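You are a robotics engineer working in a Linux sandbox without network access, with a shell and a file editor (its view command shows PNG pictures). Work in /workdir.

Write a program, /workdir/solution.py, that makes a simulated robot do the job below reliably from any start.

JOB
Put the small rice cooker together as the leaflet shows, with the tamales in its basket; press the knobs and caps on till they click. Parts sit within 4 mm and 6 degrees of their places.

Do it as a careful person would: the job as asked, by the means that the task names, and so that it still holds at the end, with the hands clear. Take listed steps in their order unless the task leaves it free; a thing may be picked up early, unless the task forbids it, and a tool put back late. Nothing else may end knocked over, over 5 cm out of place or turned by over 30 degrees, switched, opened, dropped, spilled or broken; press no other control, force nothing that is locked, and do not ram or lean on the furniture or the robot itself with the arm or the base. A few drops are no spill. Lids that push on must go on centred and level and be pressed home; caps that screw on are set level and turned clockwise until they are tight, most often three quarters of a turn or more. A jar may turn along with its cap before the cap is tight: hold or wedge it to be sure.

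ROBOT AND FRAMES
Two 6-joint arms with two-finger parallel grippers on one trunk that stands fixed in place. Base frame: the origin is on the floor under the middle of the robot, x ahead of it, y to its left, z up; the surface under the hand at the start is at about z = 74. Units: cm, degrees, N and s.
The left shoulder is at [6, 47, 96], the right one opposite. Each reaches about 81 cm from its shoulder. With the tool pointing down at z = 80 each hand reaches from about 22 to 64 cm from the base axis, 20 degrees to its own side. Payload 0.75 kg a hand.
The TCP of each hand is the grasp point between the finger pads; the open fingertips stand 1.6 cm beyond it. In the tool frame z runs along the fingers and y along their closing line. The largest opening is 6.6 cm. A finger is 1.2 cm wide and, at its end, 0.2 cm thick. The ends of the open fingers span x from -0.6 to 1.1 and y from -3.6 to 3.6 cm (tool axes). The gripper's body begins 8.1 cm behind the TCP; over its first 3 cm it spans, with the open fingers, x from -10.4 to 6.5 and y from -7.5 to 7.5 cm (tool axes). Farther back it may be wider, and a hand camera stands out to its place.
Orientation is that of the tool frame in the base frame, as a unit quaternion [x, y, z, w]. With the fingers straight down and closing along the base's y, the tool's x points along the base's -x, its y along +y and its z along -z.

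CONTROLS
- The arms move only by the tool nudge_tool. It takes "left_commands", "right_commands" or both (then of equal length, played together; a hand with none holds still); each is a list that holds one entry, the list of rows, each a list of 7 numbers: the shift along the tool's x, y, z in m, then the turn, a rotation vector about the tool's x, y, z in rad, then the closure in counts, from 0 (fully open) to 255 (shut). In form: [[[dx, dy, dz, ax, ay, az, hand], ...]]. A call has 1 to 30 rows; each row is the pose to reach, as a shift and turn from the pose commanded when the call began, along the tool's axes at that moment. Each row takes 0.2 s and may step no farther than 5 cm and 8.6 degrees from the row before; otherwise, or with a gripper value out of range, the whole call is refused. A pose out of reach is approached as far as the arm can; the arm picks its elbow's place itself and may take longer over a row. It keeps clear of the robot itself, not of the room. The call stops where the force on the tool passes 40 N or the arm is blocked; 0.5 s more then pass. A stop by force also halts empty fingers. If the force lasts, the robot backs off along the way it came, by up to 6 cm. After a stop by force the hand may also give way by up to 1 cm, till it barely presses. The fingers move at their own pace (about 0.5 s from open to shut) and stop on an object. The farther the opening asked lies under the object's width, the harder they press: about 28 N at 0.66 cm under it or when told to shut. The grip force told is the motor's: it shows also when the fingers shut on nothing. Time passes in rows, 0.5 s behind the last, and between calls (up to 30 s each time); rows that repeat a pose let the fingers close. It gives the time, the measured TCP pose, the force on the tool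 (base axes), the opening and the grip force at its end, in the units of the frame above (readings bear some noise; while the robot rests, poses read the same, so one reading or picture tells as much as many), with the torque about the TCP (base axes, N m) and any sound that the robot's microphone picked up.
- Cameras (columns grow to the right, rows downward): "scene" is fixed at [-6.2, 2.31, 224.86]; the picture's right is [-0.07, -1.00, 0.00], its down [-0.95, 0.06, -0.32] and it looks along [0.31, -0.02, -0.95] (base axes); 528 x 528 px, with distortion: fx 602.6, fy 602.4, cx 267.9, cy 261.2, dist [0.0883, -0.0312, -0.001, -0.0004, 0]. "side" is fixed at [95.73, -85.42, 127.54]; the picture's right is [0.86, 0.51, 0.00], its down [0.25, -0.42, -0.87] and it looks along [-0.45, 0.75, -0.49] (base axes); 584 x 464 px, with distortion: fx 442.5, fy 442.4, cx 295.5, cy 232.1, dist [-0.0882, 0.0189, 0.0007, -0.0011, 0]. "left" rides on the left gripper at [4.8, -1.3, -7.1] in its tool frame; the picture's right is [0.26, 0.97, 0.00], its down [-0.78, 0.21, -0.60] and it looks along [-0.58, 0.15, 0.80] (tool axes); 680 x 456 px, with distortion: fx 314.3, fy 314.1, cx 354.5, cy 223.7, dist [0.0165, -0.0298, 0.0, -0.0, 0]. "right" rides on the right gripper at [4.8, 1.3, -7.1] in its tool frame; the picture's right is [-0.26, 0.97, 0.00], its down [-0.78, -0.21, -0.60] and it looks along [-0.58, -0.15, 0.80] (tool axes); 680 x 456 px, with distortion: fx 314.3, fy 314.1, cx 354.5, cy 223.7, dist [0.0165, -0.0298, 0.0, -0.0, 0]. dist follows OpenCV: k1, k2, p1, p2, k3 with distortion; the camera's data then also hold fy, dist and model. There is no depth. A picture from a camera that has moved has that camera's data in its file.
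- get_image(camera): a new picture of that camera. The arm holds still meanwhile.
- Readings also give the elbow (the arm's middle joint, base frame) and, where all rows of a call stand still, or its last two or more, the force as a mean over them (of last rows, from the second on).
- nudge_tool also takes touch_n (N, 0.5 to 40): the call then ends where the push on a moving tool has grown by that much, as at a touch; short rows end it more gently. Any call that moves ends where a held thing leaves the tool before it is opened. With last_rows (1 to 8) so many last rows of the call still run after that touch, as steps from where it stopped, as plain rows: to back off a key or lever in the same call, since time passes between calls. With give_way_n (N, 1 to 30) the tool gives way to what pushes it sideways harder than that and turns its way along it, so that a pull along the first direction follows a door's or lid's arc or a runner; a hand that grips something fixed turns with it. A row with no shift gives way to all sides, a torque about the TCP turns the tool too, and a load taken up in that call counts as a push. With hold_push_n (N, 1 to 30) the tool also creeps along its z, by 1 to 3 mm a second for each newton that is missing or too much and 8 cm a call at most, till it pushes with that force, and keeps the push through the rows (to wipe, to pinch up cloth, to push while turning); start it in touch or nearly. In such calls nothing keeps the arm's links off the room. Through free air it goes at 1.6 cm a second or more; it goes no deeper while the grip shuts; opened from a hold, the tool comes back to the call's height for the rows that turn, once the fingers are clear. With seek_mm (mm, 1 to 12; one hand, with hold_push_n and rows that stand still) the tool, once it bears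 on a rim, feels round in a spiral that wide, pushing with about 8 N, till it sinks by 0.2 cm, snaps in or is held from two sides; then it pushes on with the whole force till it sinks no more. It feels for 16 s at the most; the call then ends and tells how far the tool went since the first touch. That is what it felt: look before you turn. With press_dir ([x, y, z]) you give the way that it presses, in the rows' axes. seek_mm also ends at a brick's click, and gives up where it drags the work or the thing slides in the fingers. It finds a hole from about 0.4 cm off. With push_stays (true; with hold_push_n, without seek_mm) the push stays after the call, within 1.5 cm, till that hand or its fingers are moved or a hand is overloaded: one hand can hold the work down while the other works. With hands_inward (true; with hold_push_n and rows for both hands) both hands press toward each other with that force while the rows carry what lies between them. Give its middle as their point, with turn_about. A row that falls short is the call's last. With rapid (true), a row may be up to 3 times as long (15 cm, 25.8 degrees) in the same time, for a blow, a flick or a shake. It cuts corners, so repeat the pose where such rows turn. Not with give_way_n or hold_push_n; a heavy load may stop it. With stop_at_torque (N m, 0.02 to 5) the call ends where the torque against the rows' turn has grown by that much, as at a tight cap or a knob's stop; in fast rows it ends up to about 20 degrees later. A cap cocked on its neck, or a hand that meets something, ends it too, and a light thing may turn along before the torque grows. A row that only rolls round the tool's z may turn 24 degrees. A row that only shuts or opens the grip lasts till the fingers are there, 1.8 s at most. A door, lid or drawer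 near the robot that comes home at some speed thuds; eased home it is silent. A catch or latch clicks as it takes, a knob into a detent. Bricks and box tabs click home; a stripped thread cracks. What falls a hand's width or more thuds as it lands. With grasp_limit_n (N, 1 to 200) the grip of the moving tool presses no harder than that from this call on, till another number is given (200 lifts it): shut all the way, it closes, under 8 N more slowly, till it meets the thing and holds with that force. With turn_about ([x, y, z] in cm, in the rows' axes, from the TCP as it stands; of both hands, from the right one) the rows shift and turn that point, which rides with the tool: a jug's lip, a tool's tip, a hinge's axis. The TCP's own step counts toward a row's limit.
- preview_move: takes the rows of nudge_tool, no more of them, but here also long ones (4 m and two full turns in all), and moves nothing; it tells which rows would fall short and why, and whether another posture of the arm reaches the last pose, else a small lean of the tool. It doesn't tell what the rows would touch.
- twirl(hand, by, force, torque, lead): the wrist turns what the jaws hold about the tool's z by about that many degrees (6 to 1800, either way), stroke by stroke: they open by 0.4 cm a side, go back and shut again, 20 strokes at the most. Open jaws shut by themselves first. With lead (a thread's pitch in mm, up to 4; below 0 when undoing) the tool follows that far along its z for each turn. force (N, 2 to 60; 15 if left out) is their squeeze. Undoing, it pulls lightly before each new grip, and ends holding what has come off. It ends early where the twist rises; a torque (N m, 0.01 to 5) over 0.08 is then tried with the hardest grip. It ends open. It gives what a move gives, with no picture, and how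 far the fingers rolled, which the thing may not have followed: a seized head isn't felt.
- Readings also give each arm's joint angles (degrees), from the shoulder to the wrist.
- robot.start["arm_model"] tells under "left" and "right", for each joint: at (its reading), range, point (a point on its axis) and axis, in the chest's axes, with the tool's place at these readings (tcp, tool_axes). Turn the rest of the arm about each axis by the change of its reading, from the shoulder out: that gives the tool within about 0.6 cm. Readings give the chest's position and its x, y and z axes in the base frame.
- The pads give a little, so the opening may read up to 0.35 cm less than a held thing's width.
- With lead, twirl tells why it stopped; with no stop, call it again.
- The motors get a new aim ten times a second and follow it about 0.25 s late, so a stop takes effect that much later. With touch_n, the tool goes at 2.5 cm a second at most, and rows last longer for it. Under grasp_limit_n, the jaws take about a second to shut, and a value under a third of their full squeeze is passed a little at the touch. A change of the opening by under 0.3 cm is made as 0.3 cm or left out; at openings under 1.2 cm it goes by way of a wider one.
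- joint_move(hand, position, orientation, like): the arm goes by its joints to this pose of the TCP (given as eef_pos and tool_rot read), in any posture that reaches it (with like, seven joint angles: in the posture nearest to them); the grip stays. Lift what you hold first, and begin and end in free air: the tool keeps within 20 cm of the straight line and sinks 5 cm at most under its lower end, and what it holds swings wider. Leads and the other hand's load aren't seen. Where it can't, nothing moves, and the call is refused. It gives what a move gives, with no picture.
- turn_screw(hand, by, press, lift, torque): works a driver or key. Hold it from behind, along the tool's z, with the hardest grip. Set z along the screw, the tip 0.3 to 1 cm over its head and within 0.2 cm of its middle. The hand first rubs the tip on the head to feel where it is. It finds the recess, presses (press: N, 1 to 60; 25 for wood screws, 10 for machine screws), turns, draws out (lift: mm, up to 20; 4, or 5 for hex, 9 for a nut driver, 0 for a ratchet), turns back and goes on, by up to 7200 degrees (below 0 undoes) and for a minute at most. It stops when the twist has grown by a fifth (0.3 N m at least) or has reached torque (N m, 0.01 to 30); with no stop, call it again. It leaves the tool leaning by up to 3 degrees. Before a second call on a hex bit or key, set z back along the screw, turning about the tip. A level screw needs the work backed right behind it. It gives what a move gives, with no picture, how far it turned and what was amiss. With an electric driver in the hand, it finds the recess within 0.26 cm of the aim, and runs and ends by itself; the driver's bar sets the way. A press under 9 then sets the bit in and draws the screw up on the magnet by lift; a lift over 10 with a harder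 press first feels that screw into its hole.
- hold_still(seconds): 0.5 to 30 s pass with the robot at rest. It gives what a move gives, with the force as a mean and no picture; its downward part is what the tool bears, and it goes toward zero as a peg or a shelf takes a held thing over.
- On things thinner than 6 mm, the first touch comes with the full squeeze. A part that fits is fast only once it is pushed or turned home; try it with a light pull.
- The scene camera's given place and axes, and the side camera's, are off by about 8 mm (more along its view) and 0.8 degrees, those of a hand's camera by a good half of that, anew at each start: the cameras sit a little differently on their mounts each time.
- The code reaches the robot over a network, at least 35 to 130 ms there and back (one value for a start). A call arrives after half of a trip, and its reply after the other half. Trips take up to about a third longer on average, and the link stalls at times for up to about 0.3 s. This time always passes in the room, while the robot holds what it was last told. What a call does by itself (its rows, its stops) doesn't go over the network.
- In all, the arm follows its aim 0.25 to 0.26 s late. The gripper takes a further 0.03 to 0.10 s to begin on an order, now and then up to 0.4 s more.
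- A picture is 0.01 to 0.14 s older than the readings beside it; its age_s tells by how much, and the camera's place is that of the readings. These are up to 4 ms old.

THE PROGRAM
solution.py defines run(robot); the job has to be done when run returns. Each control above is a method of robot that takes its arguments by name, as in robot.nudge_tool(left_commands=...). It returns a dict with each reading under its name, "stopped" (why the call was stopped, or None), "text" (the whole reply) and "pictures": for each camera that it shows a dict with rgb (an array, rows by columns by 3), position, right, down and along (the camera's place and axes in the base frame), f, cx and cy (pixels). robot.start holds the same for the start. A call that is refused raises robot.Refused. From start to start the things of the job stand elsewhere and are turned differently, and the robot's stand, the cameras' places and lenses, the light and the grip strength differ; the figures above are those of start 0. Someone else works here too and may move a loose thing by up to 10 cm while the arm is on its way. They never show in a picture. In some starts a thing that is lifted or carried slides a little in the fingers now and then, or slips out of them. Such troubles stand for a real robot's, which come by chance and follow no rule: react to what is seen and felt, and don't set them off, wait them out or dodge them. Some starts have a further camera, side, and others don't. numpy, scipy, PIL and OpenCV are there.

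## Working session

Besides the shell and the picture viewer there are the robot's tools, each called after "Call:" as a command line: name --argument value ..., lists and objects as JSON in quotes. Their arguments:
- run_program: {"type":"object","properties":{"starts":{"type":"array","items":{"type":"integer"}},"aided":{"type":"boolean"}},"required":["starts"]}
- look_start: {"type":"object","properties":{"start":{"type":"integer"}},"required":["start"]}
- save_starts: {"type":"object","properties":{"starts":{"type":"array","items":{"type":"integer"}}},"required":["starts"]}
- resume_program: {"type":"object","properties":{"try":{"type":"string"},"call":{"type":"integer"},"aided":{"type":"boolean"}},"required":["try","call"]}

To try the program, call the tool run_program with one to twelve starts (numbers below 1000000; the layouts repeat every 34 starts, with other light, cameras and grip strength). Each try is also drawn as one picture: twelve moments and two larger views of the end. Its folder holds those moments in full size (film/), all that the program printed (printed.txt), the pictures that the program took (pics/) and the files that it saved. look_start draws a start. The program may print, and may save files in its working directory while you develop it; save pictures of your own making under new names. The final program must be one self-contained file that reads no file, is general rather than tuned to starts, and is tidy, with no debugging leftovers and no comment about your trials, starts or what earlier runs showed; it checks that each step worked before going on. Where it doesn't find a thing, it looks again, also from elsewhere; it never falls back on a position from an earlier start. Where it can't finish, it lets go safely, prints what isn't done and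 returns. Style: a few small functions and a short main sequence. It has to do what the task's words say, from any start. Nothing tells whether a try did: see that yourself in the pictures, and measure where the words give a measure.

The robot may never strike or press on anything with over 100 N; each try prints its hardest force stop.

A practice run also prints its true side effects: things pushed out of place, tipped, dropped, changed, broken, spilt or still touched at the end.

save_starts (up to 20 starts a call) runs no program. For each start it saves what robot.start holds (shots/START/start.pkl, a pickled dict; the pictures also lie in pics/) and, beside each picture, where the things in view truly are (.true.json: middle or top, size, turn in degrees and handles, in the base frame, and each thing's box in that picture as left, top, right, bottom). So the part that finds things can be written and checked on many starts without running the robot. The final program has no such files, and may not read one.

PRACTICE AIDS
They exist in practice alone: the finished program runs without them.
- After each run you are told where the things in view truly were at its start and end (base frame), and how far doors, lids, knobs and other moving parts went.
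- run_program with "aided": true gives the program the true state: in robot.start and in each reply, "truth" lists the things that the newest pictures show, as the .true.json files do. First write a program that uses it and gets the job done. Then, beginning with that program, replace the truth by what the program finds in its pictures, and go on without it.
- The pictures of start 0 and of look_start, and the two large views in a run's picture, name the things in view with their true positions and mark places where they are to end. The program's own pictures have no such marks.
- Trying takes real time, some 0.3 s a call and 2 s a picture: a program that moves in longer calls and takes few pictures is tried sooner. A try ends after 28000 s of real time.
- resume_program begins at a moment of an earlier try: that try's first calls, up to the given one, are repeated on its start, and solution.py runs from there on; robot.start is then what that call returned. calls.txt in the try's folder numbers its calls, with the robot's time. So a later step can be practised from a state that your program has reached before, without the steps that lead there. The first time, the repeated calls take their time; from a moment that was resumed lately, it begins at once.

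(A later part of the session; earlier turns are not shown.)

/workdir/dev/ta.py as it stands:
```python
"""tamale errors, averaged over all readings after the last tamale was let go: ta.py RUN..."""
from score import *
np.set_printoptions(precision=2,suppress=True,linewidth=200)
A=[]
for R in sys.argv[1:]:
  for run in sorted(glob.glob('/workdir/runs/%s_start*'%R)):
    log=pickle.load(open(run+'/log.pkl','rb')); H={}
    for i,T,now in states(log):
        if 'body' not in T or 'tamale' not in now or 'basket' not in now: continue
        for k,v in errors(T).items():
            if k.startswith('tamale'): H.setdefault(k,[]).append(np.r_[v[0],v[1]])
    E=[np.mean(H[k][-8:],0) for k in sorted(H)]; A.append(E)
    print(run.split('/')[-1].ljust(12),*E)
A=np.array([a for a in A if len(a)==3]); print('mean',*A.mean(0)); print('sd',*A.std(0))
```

Call:
run_program --starts '[229,230,231,232,233,234,235,236,237,238,239,240]' --aided true

```text
start 229: the program ran to its end; ended at 1242 s after 571 calls; force stops 0; side effects: none; picture: runs/030_start229/film.png
truly, at the start (base frame, cm): small cooker body middle [47.8, -3.0, 79.7], turned -90.0 degrees; small inner pot middle [54.7, 23.4, 79.1], turned -91.0 degrees; steamer basket middle [55.4, -28.2, 76.9], turned -87.0 degrees; tamale middle [54.1, 35.4, 75.5], turned -12.0 degrees; tamale middle [37.4, 20.1, 75.5], turned -91.0 degrees; tamale middle [42.5, 20.0, 75.5], turned -91.0 degrees; inner lid middle [36.8, -45.8, 77.0], turned 8.0 degrees; outer lid middle [39.4, 37.0, 76.4], turned -91.0 degrees; float valve middle [55.4, 39.0, 75.2], turned -111.0 degrees; drip cup middle [32.8, -25.8, 76.8], turned -63.0 degrees; paddle holder middle [40.1, -28.9, 77.4], turned -73.0 degrees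; rice paddle middle [69.1, -13.3, 82.5], turned 17.0 degrees; lid knob middle [59.4, 41.9, 75.5], turned -91.0 degrees; vent cap middle [63.8, -51.1, 75.1], turned -44.0 degrees; timer knob middle [30.8, -10.4, 74.9], turned 125.0 degrees; button cap middle [68.0, 48.3, 74.8], turned 174.0 degrees
truly, at the end (base frame, cm): small cooker body middle [47.7, -3.0, 79.7], turned -90.0 degrees; small inner pot middle [50.3, -3.1, 82.7], turned 180.0 degrees; steamer basket middle [50.2, -3.2, 89.1], turned -91.0 degrees; tamale middle [50.4, -3.1, 89.0], turned -91.0 degrees; tamale middle [54.6, -3.3, 89.0], turned -90.0 degrees; tamale middle [46.2, -3.1, 89.0], turned -90.0 degrees; inner lid middle [50.3, -3.3, 93.5], turned 87.0 degrees; outer lid middle [50.3, -3.2, 93.1], turned -88.0 degrees; float valve middle [50.0, 2.2, 93.6], turned -86.0 degrees; drip cup middle [42.1, 6.3, 81.6], turned -23.0 degrees; paddle holder middle [41.9, -12.5, 80.9], turned -163.0 degrees; rice paddle middle [41.9, -12.6, 86.9], turned -42.0 degrees; lid knob middle [50.3, -3.3, 96.2], turned 179.0 degrees; vent cap middle [50.5, -8.7, 94.4], turned -54.0 degrees; timer knob middle [37.5, -0.5, 78.9], turned 34.0 degrees; button cap middle [37.5, -5.7, 78.8], turned 114.0 degrees

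start 230: the program did not end by itself; ended at 62 s after 37 calls; force stops 0; side effects: none; picture: runs/030_start230/film.png
truly, at the start (base frame, cm): small cooker body middle [46.9, -3.3, 79.7], turned -87.0 degrees; small inner pot middle [55.4, 22.0, 79.1], turned -90.0 degrees; steamer basket middle [58.5, -35.6, 76.9], turned 61.0 degrees; tamale middle [30.8, 5.5, 75.1], turned 85.0 degrees; tamale middle [36.4, 20.7, 75.5], turned -104.0 degrees; tamale middle [62.1, 36.4, 75.5], turned -97.0 degrees; inner lid middle [34.4, -48.5, 77.0], turned 164.0 degrees; outer lid middle [40.0, 35.4, 76.4], turned -90.0 degrees; float valve middle [51.4, 42.9, 75.7], turned 136.0 degrees; drip cup middle [39.8, -33.5, 76.8], turned -57.0 degrees; paddle holder middle [44.3, -26.6, 77.4], turned -166.0 degrees; rice paddle middle [51.5, -59.3, 74.9], turned -26.0 degrees; lid knob middle [54.2, 54.6, 75.1], turned -158.0 degrees; vent cap middle [67.3, -12.1, 74.8], turned 48.0 degrees; timer knob middle [30.1, -10.9, 74.9], turned -79.0 degrees; button cap middle [27.9, 33.0, 74.8], turned -72.0 degrees
truly, at the end (base frame, cm): small cooker body middle [46.9, -3.3, 79.7], turned -87.0 degrees; small inner pot middle [55.4, 22.0, 79.1], turned -90.0 degrees; steamer basket middle [58.5, -35.6, 76.9], turned 61.0 degrees; tamale middle [30.8, 5.5, 75.1], turned 85.0 degrees; tamale middle [36.4, 20.7, 75.5], turned -104.0 degrees; tamale middle [62.1, 36.4, 75.5], turned -97.0 degrees; inner lid middle [34.4, -48.5, 77.0], turned 164.0 degrees; outer lid middle [40.0, 35.4, 76.4], turned -90.0 degrees; float valve middle [51.4, 42.9, 75.7], turned 136.0 degrees; drip cup middle [39.8, -33.5, 76.8], turned -57.0 degrees; paddle holder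 middle [44.3, -26.6, 77.4], turned -166.0 degrees; rice paddle middle [51.5, -59.3, 74.9], turned -26.0 degrees; lid knob middle [54.2, 54.6, 75.1], turned -158.0 degrees; vent cap middle [67.3, -12.1, 74.8], turned 48.0 degrees; timer knob middle [30.1, -10.9, 74.9], turned -79.0 degrees; button cap middle [27.9, 33.0, 74.8], turned -72.0 degrees
[5] find leaflet 0.84
[5] find body 0.67
[5] find basket 0.52
[5] find pot 0.71
[5] find outer lid 0.67
[5] find inner lid 0.55
[37] find drip cup 0.6
[37] find vent cap 0.68
[37] find button cap 0.63
[37] find float valve 0.6
[37] find paddle holder 0.69
[37] find lid knob 0.61

start 231: the program ran to its end; ended at 1312 s after 572 calls; force stops 0; side effects: none; picture: runs/030_start231/film.png
truly, at the start (base frame, cm): small cooker body middle [52.4, 3.1, 79.7], turned -90.0 degrees; small inner pot middle [60.4, 27.0, 79.1], turned -90.0 degrees; steamer basket middle [59.5, -19.2, 76.9], turned -175.0 degrees; tamale middle [36.6, 25.1, 75.5], turned 136.0 degrees; tamale middle [43.2, 23.5, 75.5], turned -90.0 degrees; tamale middle [34.9, 9.3, 75.1], turned 115.0 degrees; inner lid middle [47.4, -46.1, 76.9], turned 32.0 degrees; outer lid middle [45.0, 40.4, 76.4], turned -90.0 degrees; float valve middle [67.2, 44.6, 75.7], turned 94.0 degrees; drip cup middle [41.6, -23.4, 76.8], turned 6.0 degrees; paddle holder middle [45.5, -14.7, 77.4], turned 95.0 degrees; rice paddle middle [58.3, -51.8, 74.9], turned -19.0 degrees; lid knob middle [63.6, 55.8, 75.1], turned 117.0 degrees; vent cap middle [74.3, -43.2, 74.8], turned -169.0 degrees; timer knob middle [35.2, -15.4, 75.2], turned 146.0 degrees; button cap middle [65.1, 37.4, 75.2], turned 89.0 degrees
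truly, at the end (base frame, cm): small cooker body middle [52.4, 3.1, 79.7], turned -90.0 degrees; small inner pot middle [55.0, 3.1, 82.7], turned -178.0 degrees; steamer basket middle [55.1, 3.1, 89.1], turned -90.0 degrees; tamale middle [50.8, 3.0, 89.0], turned 91.0 degrees; tamale middle [59.3, 2.9, 89.0], turned -90.0 degrees; tamale middle [55.1, 3.1, 89.0], turned 89.0 degrees; inner lid middle [55.0, 3.1, 93.5], turned 151.0 degrees; outer lid middle [55.0, 3.2, 93.1], turned -91.0 degrees; float valve middle [55.0, 8.7, 93.6], turned 3.0 degrees; drip cup middle [46.7, 12.3, 81.6], turned -84.0 degrees; paddle holder middle [46.6, -6.4, 80.9], turned 5.0 degrees; rice paddle middle [46.5, -6.4, 86.9], turned 141.0 degrees; lid knob middle [55.0, 3.1, 96.2], turned 27.0 degrees; vent cap middle [55.0, -2.3, 94.4], turned -157.0 degrees; timer knob middle [42.2, 5.5, 78.9], turned 76.0 degrees; button cap middle [42.2, 0.3, 78.8], turned 133.0 degrees

start 232: the program ran to its end; ended at 1050 s after 652 calls; force stops 0; side effects: none; picture: runs/030_start232/film.png
truly, at the start (base frame, cm): small cooker body middle [48.0, -2.1, 79.7], turned -93.0 degrees; small inner pot middle [56.9, 21.1, 79.1], turned -90.0 degrees; steamer basket middle [56.2, -27.5, 76.9], turned -90.0 degrees; tamale middle [33.3, 21.7, 75.5], turned -132.0 degrees; tamale middle [30.7, 2.8, 75.1], turned -88.0 degrees; tamale middle [30.6, -11.6, 75.1], turned -108.0 degrees; inner lid middle [40.6, -41.0, 77.0], turned -90.0 degrees; outer lid middle [43.3, 41.7, 76.4], turned -90.0 degrees; float valve middle [43.9, 16.3, 75.7], turned -64.0 degrees; drip cup middle [54.7, -46.8, 76.8], turned -54.0 degrees; paddle holder middle [39.0, -21.6,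 77.4], turned -23.0 degrees; rice paddle middle [60.0, -56.5, 82.5], turned 40.0 degrees; lid knob middle [58.8, 34.7, 75.5], turned -60.0 degrees; vent cap middle [67.3, -8.8, 74.8], turned -33.0 degrees; timer knob middle [28.3, -20.9, 74.9], turned 97.0 degrees; button cap middle [65.7, 48.7, 74.8], turned -26.0 degrees
truly, at the end (base frame, cm): small cooker body middle [47.9, -2.1, 79.7], turned -93.0 degrees; small inner pot middle [50.4, -2.4, 82.7], turned 177.0 degrees; steamer basket middle [50.3, -2.4, 89.1], turned -92.0 degrees; tamale middle [50.4, -2.3, 89.0], turned 88.0 degrees; tamale middle [54.7, -2.5, 89.0], turned -92.0 degrees; tamale middle [46.2, -2.1, 89.0], turned -92.0 degrees; inner lid middle [50.4, -2.5, 93.5], turned -143.0 degrees; outer lid middle [50.4, -2.4, 93.1], turned -95.0 degrees; float valve middle [50.9, 3.1, 93.6], turned -1.0 degrees; drip cup middle [42.8, 7.4, 81.6], turned 33.0 degrees; paddle holder middle [41.7, -11.3, 80.9], turned -123.0 degrees; rice paddle middle [41.7, -11.3, 86.9], turned 135.0 degrees; lid knob middle [50.4, -2.5, 96.2], turned -143.0 degrees; vent cap middle [49.9, -7.9, 94.4], turned -105.0 degrees; timer knob middle [37.9, 0.9, 78.9], turned 3.0 degrees; button cap middle [37.6, -4.3, 78.8], turned -118.0 degrees

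start 233: the program did not end by itself; ended at 64 s after 37 calls; force stops 0; side effects: none; picture: runs/030_start233/film.png
truly, at the start (base frame, cm): small cooker body middle [48.7, -4.1, 79.7], turned -92.0 degrees; small inner pot middle [53.8, 19.2, 79.1], turned -93.0 degrees; steamer basket middle [55.2, -26.2, 76.9], turned -90.0 degrees; tamale middle [30.4, 12.5, 75.5], turned -90.0 degrees; tamale middle [35.8, 19.7, 75.5], turned 69.0 degrees; tamale middle [41.5, 16.4, 75.5], turned -93.0 degrees; inner lid middle [45.7, -49.4, 77.0], turned 177.0 degrees; outer lid middle [39.6, 38.5, 76.4], turned 172.0 degrees; float valve middle [30.4, 26.3, 75.7], turned -88.0 degrees; drip cup middle [30.9, -11.7, 76.4], turned 161.0 degrees; paddle holder middle [30.2, -2.0, 77.0], turned 19.0 degrees; rice paddle middle [70.2, -51.9, 82.5], turned 108.0 degrees; lid knob middle [54.7, 49.2, 75.1], turned -170.0 degrees; vent cap middle [70.7, -26.8, 74.8], turned 25.0 degrees; timer knob middle [32.3, -32.4, 75.3], turned -5.0 degrees; button cap middle [65.0, 40.6, 74.8], turned 138.0 degrees
truly, at the end (base frame, cm): small cooker body middle [48.7, -4.1, 79.7], turned -92.0 degrees; small inner pot middle [53.8, 19.2, 79.1], turned -93.0 degrees; steamer basket middle [55.2, -26.2, 76.9], turned -90.0 degrees; tamale middle [30.4, 12.5, 75.5], turned -90.0 degrees; tamale middle [35.8, 19.7, 75.5], turned 69.0 degrees; tamale middle [41.5, 16.4, 75.5], turned -93.0 degrees; inner lid middle [45.7, -49.4, 77.0], turned 177.0 degrees; outer lid middle [39.6, 38.5, 76.4], turned 172.0 degrees; float valve middle [30.4, 26.3, 75.7], turned -88.0 degrees; drip cup middle [30.9, -11.7, 76.4], turned 161.0 degrees; paddle holder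 middle [30.2, -2.0, 77.0], turned 19.0 degrees; rice paddle middle [70.2, -51.9, 82.5], turned 108.0 degrees; lid knob middle [54.7, 49.2, 75.1], turned -170.0 degrees; vent cap middle [70.7, -26.8, 74.8], turned 25.0 degrees; timer knob middle [32.3, -32.4, 75.3], turned -5.0 degrees; button cap middle [65.0, 40.6, 74.8], turned 138.0 degrees
[5] find leaflet 0.82
[5] find body 0.69
[5] find basket 0.58
[5] find pot 0.71
[5] find outer lid 0.69
[5] find inner lid 0.59
[37] find drip cup 0.63
[37] find vent cap 0.63
[37] find button cap 0.64
[37] find float valve 0.54

start 234: the program ran to its end; ended at 1235 s after 541 calls; force stops 0; side effects: none; picture: runs/030_start234/film.png
truly, at the start (base frame, cm): small cooker body middle [47.1, -3.8, 79.7], turned -88.0 degrees; small inner pot middle [55.5, 23.2, 79.1], turned -89.0 degrees; steamer basket middle [57.0, -26.4, 76.9], turned 1.0 degrees; tamale middle [33.2, 19.3, 75.5], turned -89.0 degrees; tamale middle [38.3, 19.4, 75.5], turned -89.0 degrees; tamale middle [43.4, 19.5, 75.5], turned -89.0 degrees; inner lid middle [37.0, -47.9, 77.0], turned 80.0 degrees; outer lid middle [39.8, 36.3, 76.4], turned -89.0 degrees; float valve middle [58.7, 11.6, 75.3], turned -96.0 degrees; drip cup middle [29.7, -29.1, 76.6], turned -173.0 degrees; paddle holder middle [30.0, -12.6, 77.0], turned 100.0 degrees; rice paddle middle [67.8, -42.6, 82.5], turned 128.0 degrees; lid knob middle [61.9, 43.7, 75.5], turned 51.0 degrees; vent cap middle [43.8, -21.2, 75.2], turned 132.0 degrees; timer knob middle [51.5, -40.6, 75.3], turned 44.0 degrees; button cap middle [31.4, 7.2, 74.8], turned 74.0 degrees
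truly, at the end (base frame, cm): small cooker body middle [47.1, -3.8, 79.7], turned -88.0 degrees; small inner pot middle [49.8, -3.7, 82.7], turned -178.0 degrees; steamer basket middle [49.6, -3.7, 89.1], turned 92.0 degrees; tamale middle [54.0, -3.5, 89.0], turned -87.0 degrees; tamale middle [49.6, -3.5, 89.0], turned -88.0 degrees; tamale middle [45.4, -3.9, 89.0], turned -87.0 degrees; inner lid middle [49.5, -3.6, 93.5], turned 32.0 degrees; outer lid middle [49.6, -3.6, 93.1], turned -88.0 degrees; float valve middle [49.3, 1.9, 93.6], turned -96.0 degrees; drip cup middle [41.0, 5.2, 81.6], turned 47.0 degrees; paddle holder middle [41.8, -13.5, 80.9], turned 13.0 degrees; rice paddle middle [41.9, -13.5, 86.9], turned 140.0 degrees; lid knob middle [49.5, -3.6, 96.2], turned -36.0 degrees; vent cap middle [49.8, -9.1, 94.4], turned 45.0 degrees; timer knob middle [36.8, -1.7, 78.9], turned -44.0 degrees; button cap middle [37.1, -6.9, 78.8], turned -13.0 degrees

start 235: the program did not end by itself; ended at 62 s after 37 calls; force stops 0; side effects: none; picture: runs/030_start235/film.png
truly, at the start (base frame, cm): small cooker body middle [48.8, -2.3, 79.7], turned -101.0 degrees; small inner pot middle [55.4, 22.0, 79.1], turned -90.0 degrees; steamer basket middle [55.2, -26.2, 76.9], turned -90.0 degrees; tamale middle [33.1, 18.5, 75.5], turned -90.0 degrees; tamale middle [38.2, 18.5, 75.5], turned -90.0 degrees; tamale middle [43.3, 18.5, 75.5], turned -90.0 degrees; inner lid middle [36.0, -48.8, 77.0], turned -128.0 degrees; outer lid middle [40.0, 35.4, 76.4], turned -90.0 degrees; float valve middle [65.4, 46.8, 75.3], turned -78.0 degrees; drip cup middle [29.2, -23.3, 76.4], turned -160.0 degrees; paddle holder middle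 [71.1, -14.7, 77.0], turned 130.0 degrees; rice paddle middle [73.1, -45.4, 82.5], turned 162.0 degrees; lid knob middle [62.1, 37.0, 75.5], turned -15.0 degrees; vent cap middle [68.5, -22.5, 74.8], turned -85.0 degrees; timer knob middle [30.5, 0.7, 74.9], turned 24.0 degrees; button cap middle [34.3, 50.3, 74.8], turned -93.0 degrees
truly, at the end (base frame, cm): small cooker body middle [48.8, -2.3, 79.7], turned -101.0 degrees; small inner pot middle [55.4, 22.0, 79.1], turned -90.0 degrees; steamer basket middle [55.2, -26.2, 76.9], turned -90.0 degrees; tamale middle [33.1, 18.5, 75.5], turned -90.0 degrees; tamale middle [38.2, 18.5, 75.5], turned -90.0 degrees; tamale middle [43.3, 18.5, 75.5], turned -90.0 degrees; inner lid middle [36.0, -48.8, 77.0], turned -128.0 degrees; outer lid middle [40.0, 35.4, 76.4], turned -90.0 degrees; float valve middle [65.4, 46.8, 75.3], turned -78.0 degrees; drip cup middle [29.2, -23.3, 76.4], turned -160.0 degrees; paddle holder middle [71.1, -14.7, 77.0], turned 130.0 degrees; rice paddle middle [73.1, -45.4, 82.5], turned 162.0 degrees; lid knob middle [62.1, 37.0, 75.5], turned -15.0 degrees; vent cap middle [68.5, -22.5, 74.8], turned -85.0 degrees; timer knob middle [30.5, 0.7, 74.9], turned 24.0 degrees; button cap middle [34.3, 50.3, 74.8], turned -93.0 degrees
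[5] find leaflet 0.81
[5] find body 0.72
[5] find basket 0.64
[5] find pot 0.75
[5] find outer lid 0.72
[5] find inner lid 0.58
[37] find drip cup 0.69
[37] find vent cap 0.45
[37] find button cap 0.59
[37] find float valve 0.52
[37] find paddle holder 0.67
[37] find lid knob 0.59

start 236: the program ran to its end; ended at 1153 s after 516 calls; force stops 0; side effects: none; picture: runs/030_start236/film.png
truly, at the start (base frame, cm): small cooker body middle [48.5, -1.3, 79.7], turned -90.0 degrees; small inner pot middle [55.1, 21.0, 79.1], turned -91.0 degrees; steamer basket middle [53.8, -25.7, 76.9], turned -87.0 degrees; tamale middle [31.5, 19.8, 75.5], turned -71.0 degrees; tamale middle [60.4, 33.3, 75.5], turned 144.0 degrees; tamale middle [30.4, -10.2, 75.1], turned 107.0 degrees; inner lid middle [47.1, -47.2, 77.0], turned -7.0 degrees; outer lid middle [39.9, 34.6, 76.4], turned -91.0 degrees; float valve middle [47.3, 47.0, 75.3], turned 76.0 degrees; drip cup middle [29.3, -37.4, 76.7], turned 110.0 degrees; paddle holder middle [40.2, -33.5, 77.4], turned 54.0 degrees; rice paddle middle [72.7, -44.2, 74.9], turned -82.0 degrees; lid knob middle [62.0, 41.4, 75.5], turned -155.0 degrees; vent cap middle [70.7, -53.6, 74.8], turned 156.0 degrees; timer knob middle [39.7, -27.8, 75.3], turned 9.0 degrees; button cap middle [52.6, 53.3, 74.8], turned -124.0 degrees
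truly, at the end (base frame, cm): small cooker body middle [48.4, -1.3, 79.7], turned -90.0 degrees; small inner pot middle [51.0, -1.4, 82.7], turned -179.0 degrees; steamer basket middle [51.0, -1.4, 89.1], turned -89.0 degrees; tamale middle [51.1, -1.4, 89.0], turned -88.0 degrees; tamale middle [55.2, -1.2, 89.0], turned 90.0 degrees; inner lid middle [51.0, -1.4, 93.5], turned -46.0 degrees; outer lid middle [51.0, -1.3, 93.1], turned -87.0 degrees; float valve middle [50.7, 4.1, 93.6], turned 80.0 degrees; drip cup middle [42.8, 7.9, 81.6], turned -90.0 degrees; paddle holder middle [42.8, -10.7, 80.9], turned -36.0 degrees; rice paddle middle [42.8, -10.8, 86.9], turned -42.0 degrees; lid knob middle [51.0, -1.4, 96.2], turned 114.0 degrees; vent cap middle [51.3, -6.8, 94.4], turned 168.0 degrees; timer knob middle [38.2, 1.2, 78.9], turned 38.0 degrees; button cap middle [38.3, -4.0, 78.8], turned 144.0 degrees; pot mat middle [47.2, 28.1, 74.7], turned -91.0 degrees

start 237: the program ran to its end; ended at 1222 s after 539 calls; force stops 0; side effects: none; picture: runs/030_start237/film.png
truly, at the start (base frame, cm): small cooker body middle [48.1, -0.6, 79.7], turned -91.0 degrees; small inner pot middle [56.7, 25.4, 79.1], turned -90.0 degrees; steamer basket middle [55.0, -28.0, 76.9], turned -90.0 degrees; tamale middle [30.3, 1.9, 75.1], turned 71.0 degrees; tamale middle [39.5, 22.0, 75.5], turned -90.0 degrees; tamale middle [44.6, 22.0, 75.5], turned -90.0 degrees; inner lid middle [35.0, -46.9, 77.0], turned -106.0 degrees; outer lid middle [37.3, 39.0, 76.4], turned 91.0 degrees; float valve middle [51.1, 41.8, 75.7], turned 42.0 degrees; drip cup middle [31.9, -25.3, 76.8], turned 120.0 degrees; paddle holder middle [69.8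, -27.4, 77.0], turned 145.0 degrees; rice paddle middle [55.7, -40.6, 82.9], turned -30.0 degrees; lid knob middle [62.3, 41.2, 75.5], turned -166.0 degrees; vent cap middle [48.8, -49.7, 75.2], turned 52.0 degrees; timer knob middle [32.4, -10.2, 74.9], turned -179.0 degrees; button cap middle [58.5, 48.7, 75.0], turned 89.0 degrees
truly, at the end (base frame, cm): small cooker body middle [48.0, -0.6, 79.7], turned -92.0 degrees; small inner pot middle [50.6, -0.7, 82.7], turned 179.0 degrees; steamer basket middle [50.4, -0.7, 89.1], turned -92.0 degrees; tamale middle [54.7, -0.8, 89.0], turned 89.0 degrees; tamale middle [50.5, -0.8, 89.0], turned -92.0 degrees; tamale middle [46.3, -0.6, 89.0], turned -91.0 degrees; inner lid middle [50.4, -0.7, 93.5], turned 4.0 degrees; outer lid middle [50.4, -0.7, 93.1], turned -93.0 degrees; float valve middle [50.7, 4.9, 93.6], turned -52.0 degrees; drip cup middle [42.7, 8.8, 81.6], turned -158.0 degrees; paddle holder middle [41.9, -9.9, 80.9], turned 137.0 degrees; rice paddle middle [41.9, -9.8, 86.9], turned 133.0 degrees; lid knob middle [50.4, -0.7, 96.2], turned 104.0 degrees; vent cap middle [50.1, -6.2, 94.4], turned -1.0 degrees; timer knob middle [37.9, 2.3, 78.9], turned -131.0 degrees; button cap middle [37.7, -2.9, 78.8], turned -3.0 degrees

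start 238: the program ran to its end; ended at 1186 s after 499 calls; force stops 0; side effects: none; picture: runs/030_start238/film.png
truly, at the start (base frame, cm): small cooker body middle [49.1, -0.1, 79.7], turned -90.0 degrees; small inner pot middle [55.4, 22.0, 79.1], turned -90.0 degrees; steamer basket middle [60.3, -22.9, 76.9], turned 95.0 degrees; tamale middle [30.8, 21.5, 75.5], turned -170.0 degrees; tamale middle [53.5, 47.6, 75.4], turned 60.0 degrees; tamale middle [42.1, 26.2, 75.5], turned -180.0 degrees; inner lid middle [36.1, -39.0, 77.0], turned 38.0 degrees; outer lid middle [35.6, 39.6, 76.3], turned 6.0 degrees; float valve middle [64.6, 36.8, 75.3], turned -113.0 degrees; drip cup middle [31.8, -23.1, 76.8], turned 86.0 degrees; paddle holder middle [41.4, -22.2, 77.4], turned -91.0 degrees; rice paddle middle [62.3, -42.9, 82.9], turned -174.0 degrees; lid knob middle [52.7, 37.7, 75.5], turned -125.0 degrees; vent cap middle [57.2, -55.7, 74.8], turned 122.0 degrees; timer knob middle [32.4, 4.4, 74.9], turned 115.0 degrees; button cap middle [60.4, 32.3, 75.2], turned -88.0 degrees
truly, at the end (base frame, cm): small cooker body middle [49.1, -0.1, 79.7], turned -90.0 degrees; small inner pot middle [51.8, -0.2, 82.7], turned -178.0 degrees; steamer basket middle [51.8, -0.2, 89.1], turned 90.0 degrees; tamale middle [51.7, -0.2, 89.0], turned -90.0 degrees; inner lid middle [51.7, -0.2, 93.5], turned 125.0 degrees; outer lid middle [51.7, -0.2, 93.1], turned -88.0 degrees; float valve middle [51.6, 5.4, 93.6], turned 158.0 degrees; drip cup middle [43.5, 9.0, 81.6], turned -43.0 degrees; paddle holder middle [43.3, -9.5, 80.9], turned -180.0 degrees; rice paddle middle [43.2, -9.4, 86.9], turned 141.0 degrees; lid knob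 middle [51.7, -0.2, 96.2], turned 146.0 degrees; vent cap middle [51.9, -5.7, 94.4], turned 64.0 degrees; timer knob middle [38.9, 2.4, 78.9], turned 26.0 degrees; button cap middle [38.9, -2.8, 78.8], turned -48.0 degrees; pot mat middle [47.4, 29.0, 74.7], turned -90.0 degrees; lid mat middle [46.1, -32.5, 75.9], turned -87.0 degrees

start 239: the program ran to its end; ended at 1115 s after 507 calls; force stops 0; side effects: none; picture: runs/030_start239/film.png
truly, at the start (base frame, cm): small cooker body middle [47.4, -1.9, 79.7], turned -90.0 degrees; small inner pot middle [55.4, 22.0, 79.1], turned -90.0 degrees; steamer basket middle [55.2, -26.2, 76.9], turned -90.0 degrees; tamale middle [30.7, 13.7, 75.5], turned 179.0 degrees; tamale middle [38.2, 18.5, 75.5], turned -90.0 degrees; tamale middle [43.3, 18.5, 75.5], turned -90.0 degrees; inner lid middle [35.5, -40.8, 77.0], turned 167.0 degrees; outer lid middle [37.1, 35.9, 76.4], turned -177.0 degrees; float valve middle [49.0, 11.8, 75.3], turned -90.0 degrees; drip cup middle [52.5, -40.3, 76.8], turned 113.0 degrees; paddle holder middle [30.1, -9.2, 77.0], turned -63.0 degrees; rice paddle middle [66.6, -40.4, 82.5], turned -9.0 degrees; lid knob middle [50.2, 44.0, 75.5], turned 83.0 degrees; vent cap middle [61.8, -51.0, 74.8], turned 99.0 degrees; timer knob middle [37.3, -26.7, 75.3], turned -95.0 degrees; button cap middle [62.3, 53.5, 74.8], turned -91.0 degrees
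truly, at the end (base frame, cm): small cooker body middle [47.4, -1.9, 79.7], turned -90.0 degrees; small inner pot middle [50.2, -2.1, 82.7], turned -168.0 degrees; steamer basket middle [50.0, -2.1, 89.1], turned -91.0 degrees; tamale middle [50.1, -2.0, 89.0], turned -91.0 degrees; tamale middle [54.3, -2.0, 89.0], turned -90.0 degrees; tamale middle [45.9, -2.1, 89.0], turned -90.0 degrees; inner lid middle [49.9, -2.2, 93.5], turned -114.0 degrees; outer lid middle [50.0, -2.2, 93.1], turned -91.0 degrees; float valve middle [50.1, 3.3, 93.6], turned -31.0 degrees; drip cup middle [41.7, 7.3, 81.6], turned 173.0 degrees; paddle holder middle [41.6, -11.3, 80.9], turned -153.0 degrees; rice paddle middle [41.6, -11.3, 86.9], turned 136.0 degrees; lid knob middle [49.9, -2.2, 96.2], turned 74.0 degrees; vent cap middle [49.9, -7.7, 94.4], turned 58.0 degrees; timer knob middle [37.2, 0.5, 78.9], turned 174.0 degrees; button cap middle [37.2, -4.7, 78.8], turned 180.0 degrees

start 240: the program did not end by itself; ended at 62 s after 37 calls; force stops 0; side effects: none; picture: runs/030_start240/film.png
truly, at the start (base frame, cm): small cooker body middle [37.5, 2.2, 79.7], turned 2.0 degrees; small inner pot middle [50.4, 27.0, 79.1], turned -90.0 degrees; steamer basket middle [50.2, -21.2, 76.9], turned -90.0 degrees; tamale middle [28.1, 23.5, 75.5], turned -90.0 degrees; tamale middle [33.2, 23.5, 75.5], turned -90.0 degrees; tamale middle [38.3, 23.5, 75.5], turned -90.0 degrees; inner lid middle [31.7, -41.3, 77.0], turned 88.0 degrees; outer lid middle [35.0, 40.4, 76.4], turned -90.0 degrees; float valve middle [59.4, 56.9, 75.3], turned -89.0 degrees; drip cup middle [47.2, -34.1, 76.8], turned 176.0 degrees; paddle holder middle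 [55.1, 3.0, 77.0], turned -108.0 degrees; rice paddle middle [45.2, -51.5, 82.5], turned 27.0 degrees; lid knob middle [57.2, 41.9, 75.5], turned 52.0 degrees; vent cap middle [27.6, -23.9, 75.2], turned 117.0 degrees; timer knob middle [36.9, -22.7, 75.3], turned -118.0 degrees; button cap middle [50.1, 38.8, 75.2], turned -49.0 degrees
truly, at the end (base frame, cm): small cooker body middle [37.5, 2.2, 79.7], turned 2.0 degrees; small inner pot middle [50.4, 27.0, 79.1], turned -90.0 degrees; steamer basket middle [50.2, -21.2, 76.9], turned -90.0 degrees; tamale middle [28.1, 23.5, 75.5], turned -90.0 degrees; tamale middle [33.2, 23.5, 75.5], turned -90.0 degrees; tamale middle [38.3, 23.5, 75.5], turned -90.0 degrees; inner lid middle [31.7, -41.3, 77.0], turned 88.0 degrees; outer lid middle [35.0, 40.4, 76.4], turned -90.0 degrees; float valve middle [59.4, 56.9, 75.3], turned -89.0 degrees; drip cup middle [47.2, -34.1, 76.8], turned 176.0 degrees; paddle holder middle [55.1, 3.0, 77.0], turned -108.0 degrees; rice paddle middle [45.2, -51.5, 82.5], turned 27.0 degrees; lid knob middle [57.2, 41.9, 75.5], turned 52.0 degrees; vent cap middle [27.6, -23.9, 75.2], turned 117.0 degrees; timer knob middle [36.9, -22.7, 75.3], turned -118.0 degrees; button cap middle [50.1, 38.8, 75.2], turned -49.0 degrees
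[5] find leaflet 0.67
[5] find body 0.7
[5] find basket 0.55
[5] find pot 0.59
[5] find outer lid 0.78
[5] find inner lid 0.28
[37] find inner lid 0.38
[37] find inner lid 0.57
[37] find drip cup 0.66
[37] find vent cap 0.58
[37] find button cap 0.72
[37] find float valve 0.52
[37] find paddle holder 0.69
[37] find lid knob 0.55
[37] find paddle 0.61
[37] find timer knob 0.62
[37] find tamale 0.71
[37] find paddle socket 0.63
[37] find valve socket 0.23
```

```bash
cd /workdir; for s in 229 231 232 234 236 237 238 239; do echo == $s; grep -v '^$' runs/030_start$s/printed.txt | grep -E "DROP|TROUBLE|search|Giving|Not done|together|Error|line " | cut -c1-150 | head -20; done; cd dev; python score.py 030; python ta.py 030
```

```text
== 229
The rice cooker is put together.
== 231
[40] TROUBLE something has been moved
[46] search outer lid 2 0.74 [45.17 37.94 74.25] 0.0
[70] TROUBLE the timer knob is not where it was
[78] search timer knob 2 0.38 [37.18 21.96 74.2 ] 0.0
[82] search timer knob 4 0.24 [37.4  39.5  75.44] 95.0
[91] search timer knob 8 0.25 [ 46.68 -17.67  74.23] 1.0
[103] search timer knob 14 0.34 [ 37.85 -26.65  75.53] 96.0
[107] TROUBLE the timer knob is not where it was
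[115] search timer knob 2 0.59 [ 35.42 -15.15  74.23] 7.0
The rice cooker is put together.
== 232
The rice cooker is put together.
== 234
The rice cooker is put together.
== 236
[297] TROUBLE something has been moved
[303] search outer lid 2 0.76 [43.99 25.81 74.17] 0.0
The rice cooker is put together.
== 237
[41] TROUBLE the timer knob is not where it was
[49] search timer knob 2 0.63 [ 32.77 -15.89  74.16] 1.0
The rice cooker is put together.
== 238
[51] TROUBLE the body is not where it was
The rice cooker is put together.
== 239
The rice cooker is put together.
229  15 
030_start229 [-0.03  0.24  0.    1.  ] [-0.1  0.2  0.   0. ] [0.02 0.16 0.   1.  ]Traceback (most recent call last):
  File "/workdir/dev/score.py", line 30, in <module>
    log=pickle.load(open(run+'/log.pkl','rb')); E={}; last=None
                    ~~~~^^^^^^^^^^^^^^^^^^^^^
FileNotFoundError: [Errno 2] No such file or directory: '/workdir/runs/030_start230/log.pkl'
Traceback (most recent call last):
  File "/workdir/dev/ta.py", line 7, in <module>
    log=pickle.load(open(run+'/log.pkl','rb')); H={}
                    ~~~~^^^^^^^^^^^^^^^^^^^^^
FileNotFoundError: [Errno 2] No such file or directory: '/workdir/runs/030_start230/log.pkl'
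```

```bash
cd /workdir; wc -l src/*; ls dev; ls runs | tail -30
```

```text
    80 src/a_geometry.py
   189 src/b_shapes.py
   142 src/c_vision.py
   158 src/d_belief.py
   204 src/e_arm.py
   222 src/f_find.py
   151 src/g_plan.py
   268 src/h_cell.py
   699 src/i_job.py
  2113 total
D.json
D1.json
D2.2.json
an1.py
an2.py
an3.py
an4.py
an5.py
an6.py
an7.py
ba.py
ba2.py
base.py
c1.py
c2.py
c3.py
cal_36.pkl
cal_40.pkl
cal_44.pkl
cal_48.pkl
cal_59.pkl
cal_61.pkl
cal_66.pkl
cal_68.pkl
core.py
dbg.py
dims.py
drop.py
ed.py
ex1.py
ex2.py
ex3.py
fing.py
grid.py
hid.pkl
k1.py
k2.py
k3.py
k4.py
k5.py
k6.py
k7.py
lg.sh
m1.py
m2.py
mont.py
mounts.pkl
mv.py
o1
o1.py
o2
o2.py
off.py
p1.py
p10.py
p11.py
p12.py
p13.py
p14.py
p15.py
p16.py
p2.py
p3.py
p4.py
p5.py
p6.py
p7.py
p8.py
p9.py
p9b.py
plot.py
q1.py
q2.py
q3.py
q4.py
q5.py
q6.py
q7.py
q8.py
r1.py
r2.py
r3.py
r4.py
r5.py
r6.py
r7.py
r8.py
r9.py
rec.py
s1.py
s2.py
s3.py
s4.py
s5.py
s6.py
s7.py
score.py
sol.py
sv
t1.py
t2.py
t3.py
t4.py
t5.py
ta.py
tb.py
tl.sh
tr.py
u1.py
u2.py
u3.py
u4.py
u5.py
v1.py
v2.py
v3.py
v4.py
v5.py
v6.py
v7.py
v8.py
v9.py
026_start210
026_start211
026_start212
027_start208
027_start213
027_start214
027_start215
027_start216
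027_start220
027_start221
027_start222
028_start223
028_start224
028_start225
028_start226
028_start227
028_start228
029_start223
030_start229
030_start230
030_start231
030_start232
030_start233
030_start234
030_start235
030_start236
030_start237
030_start238
030_start239
030_start240
```

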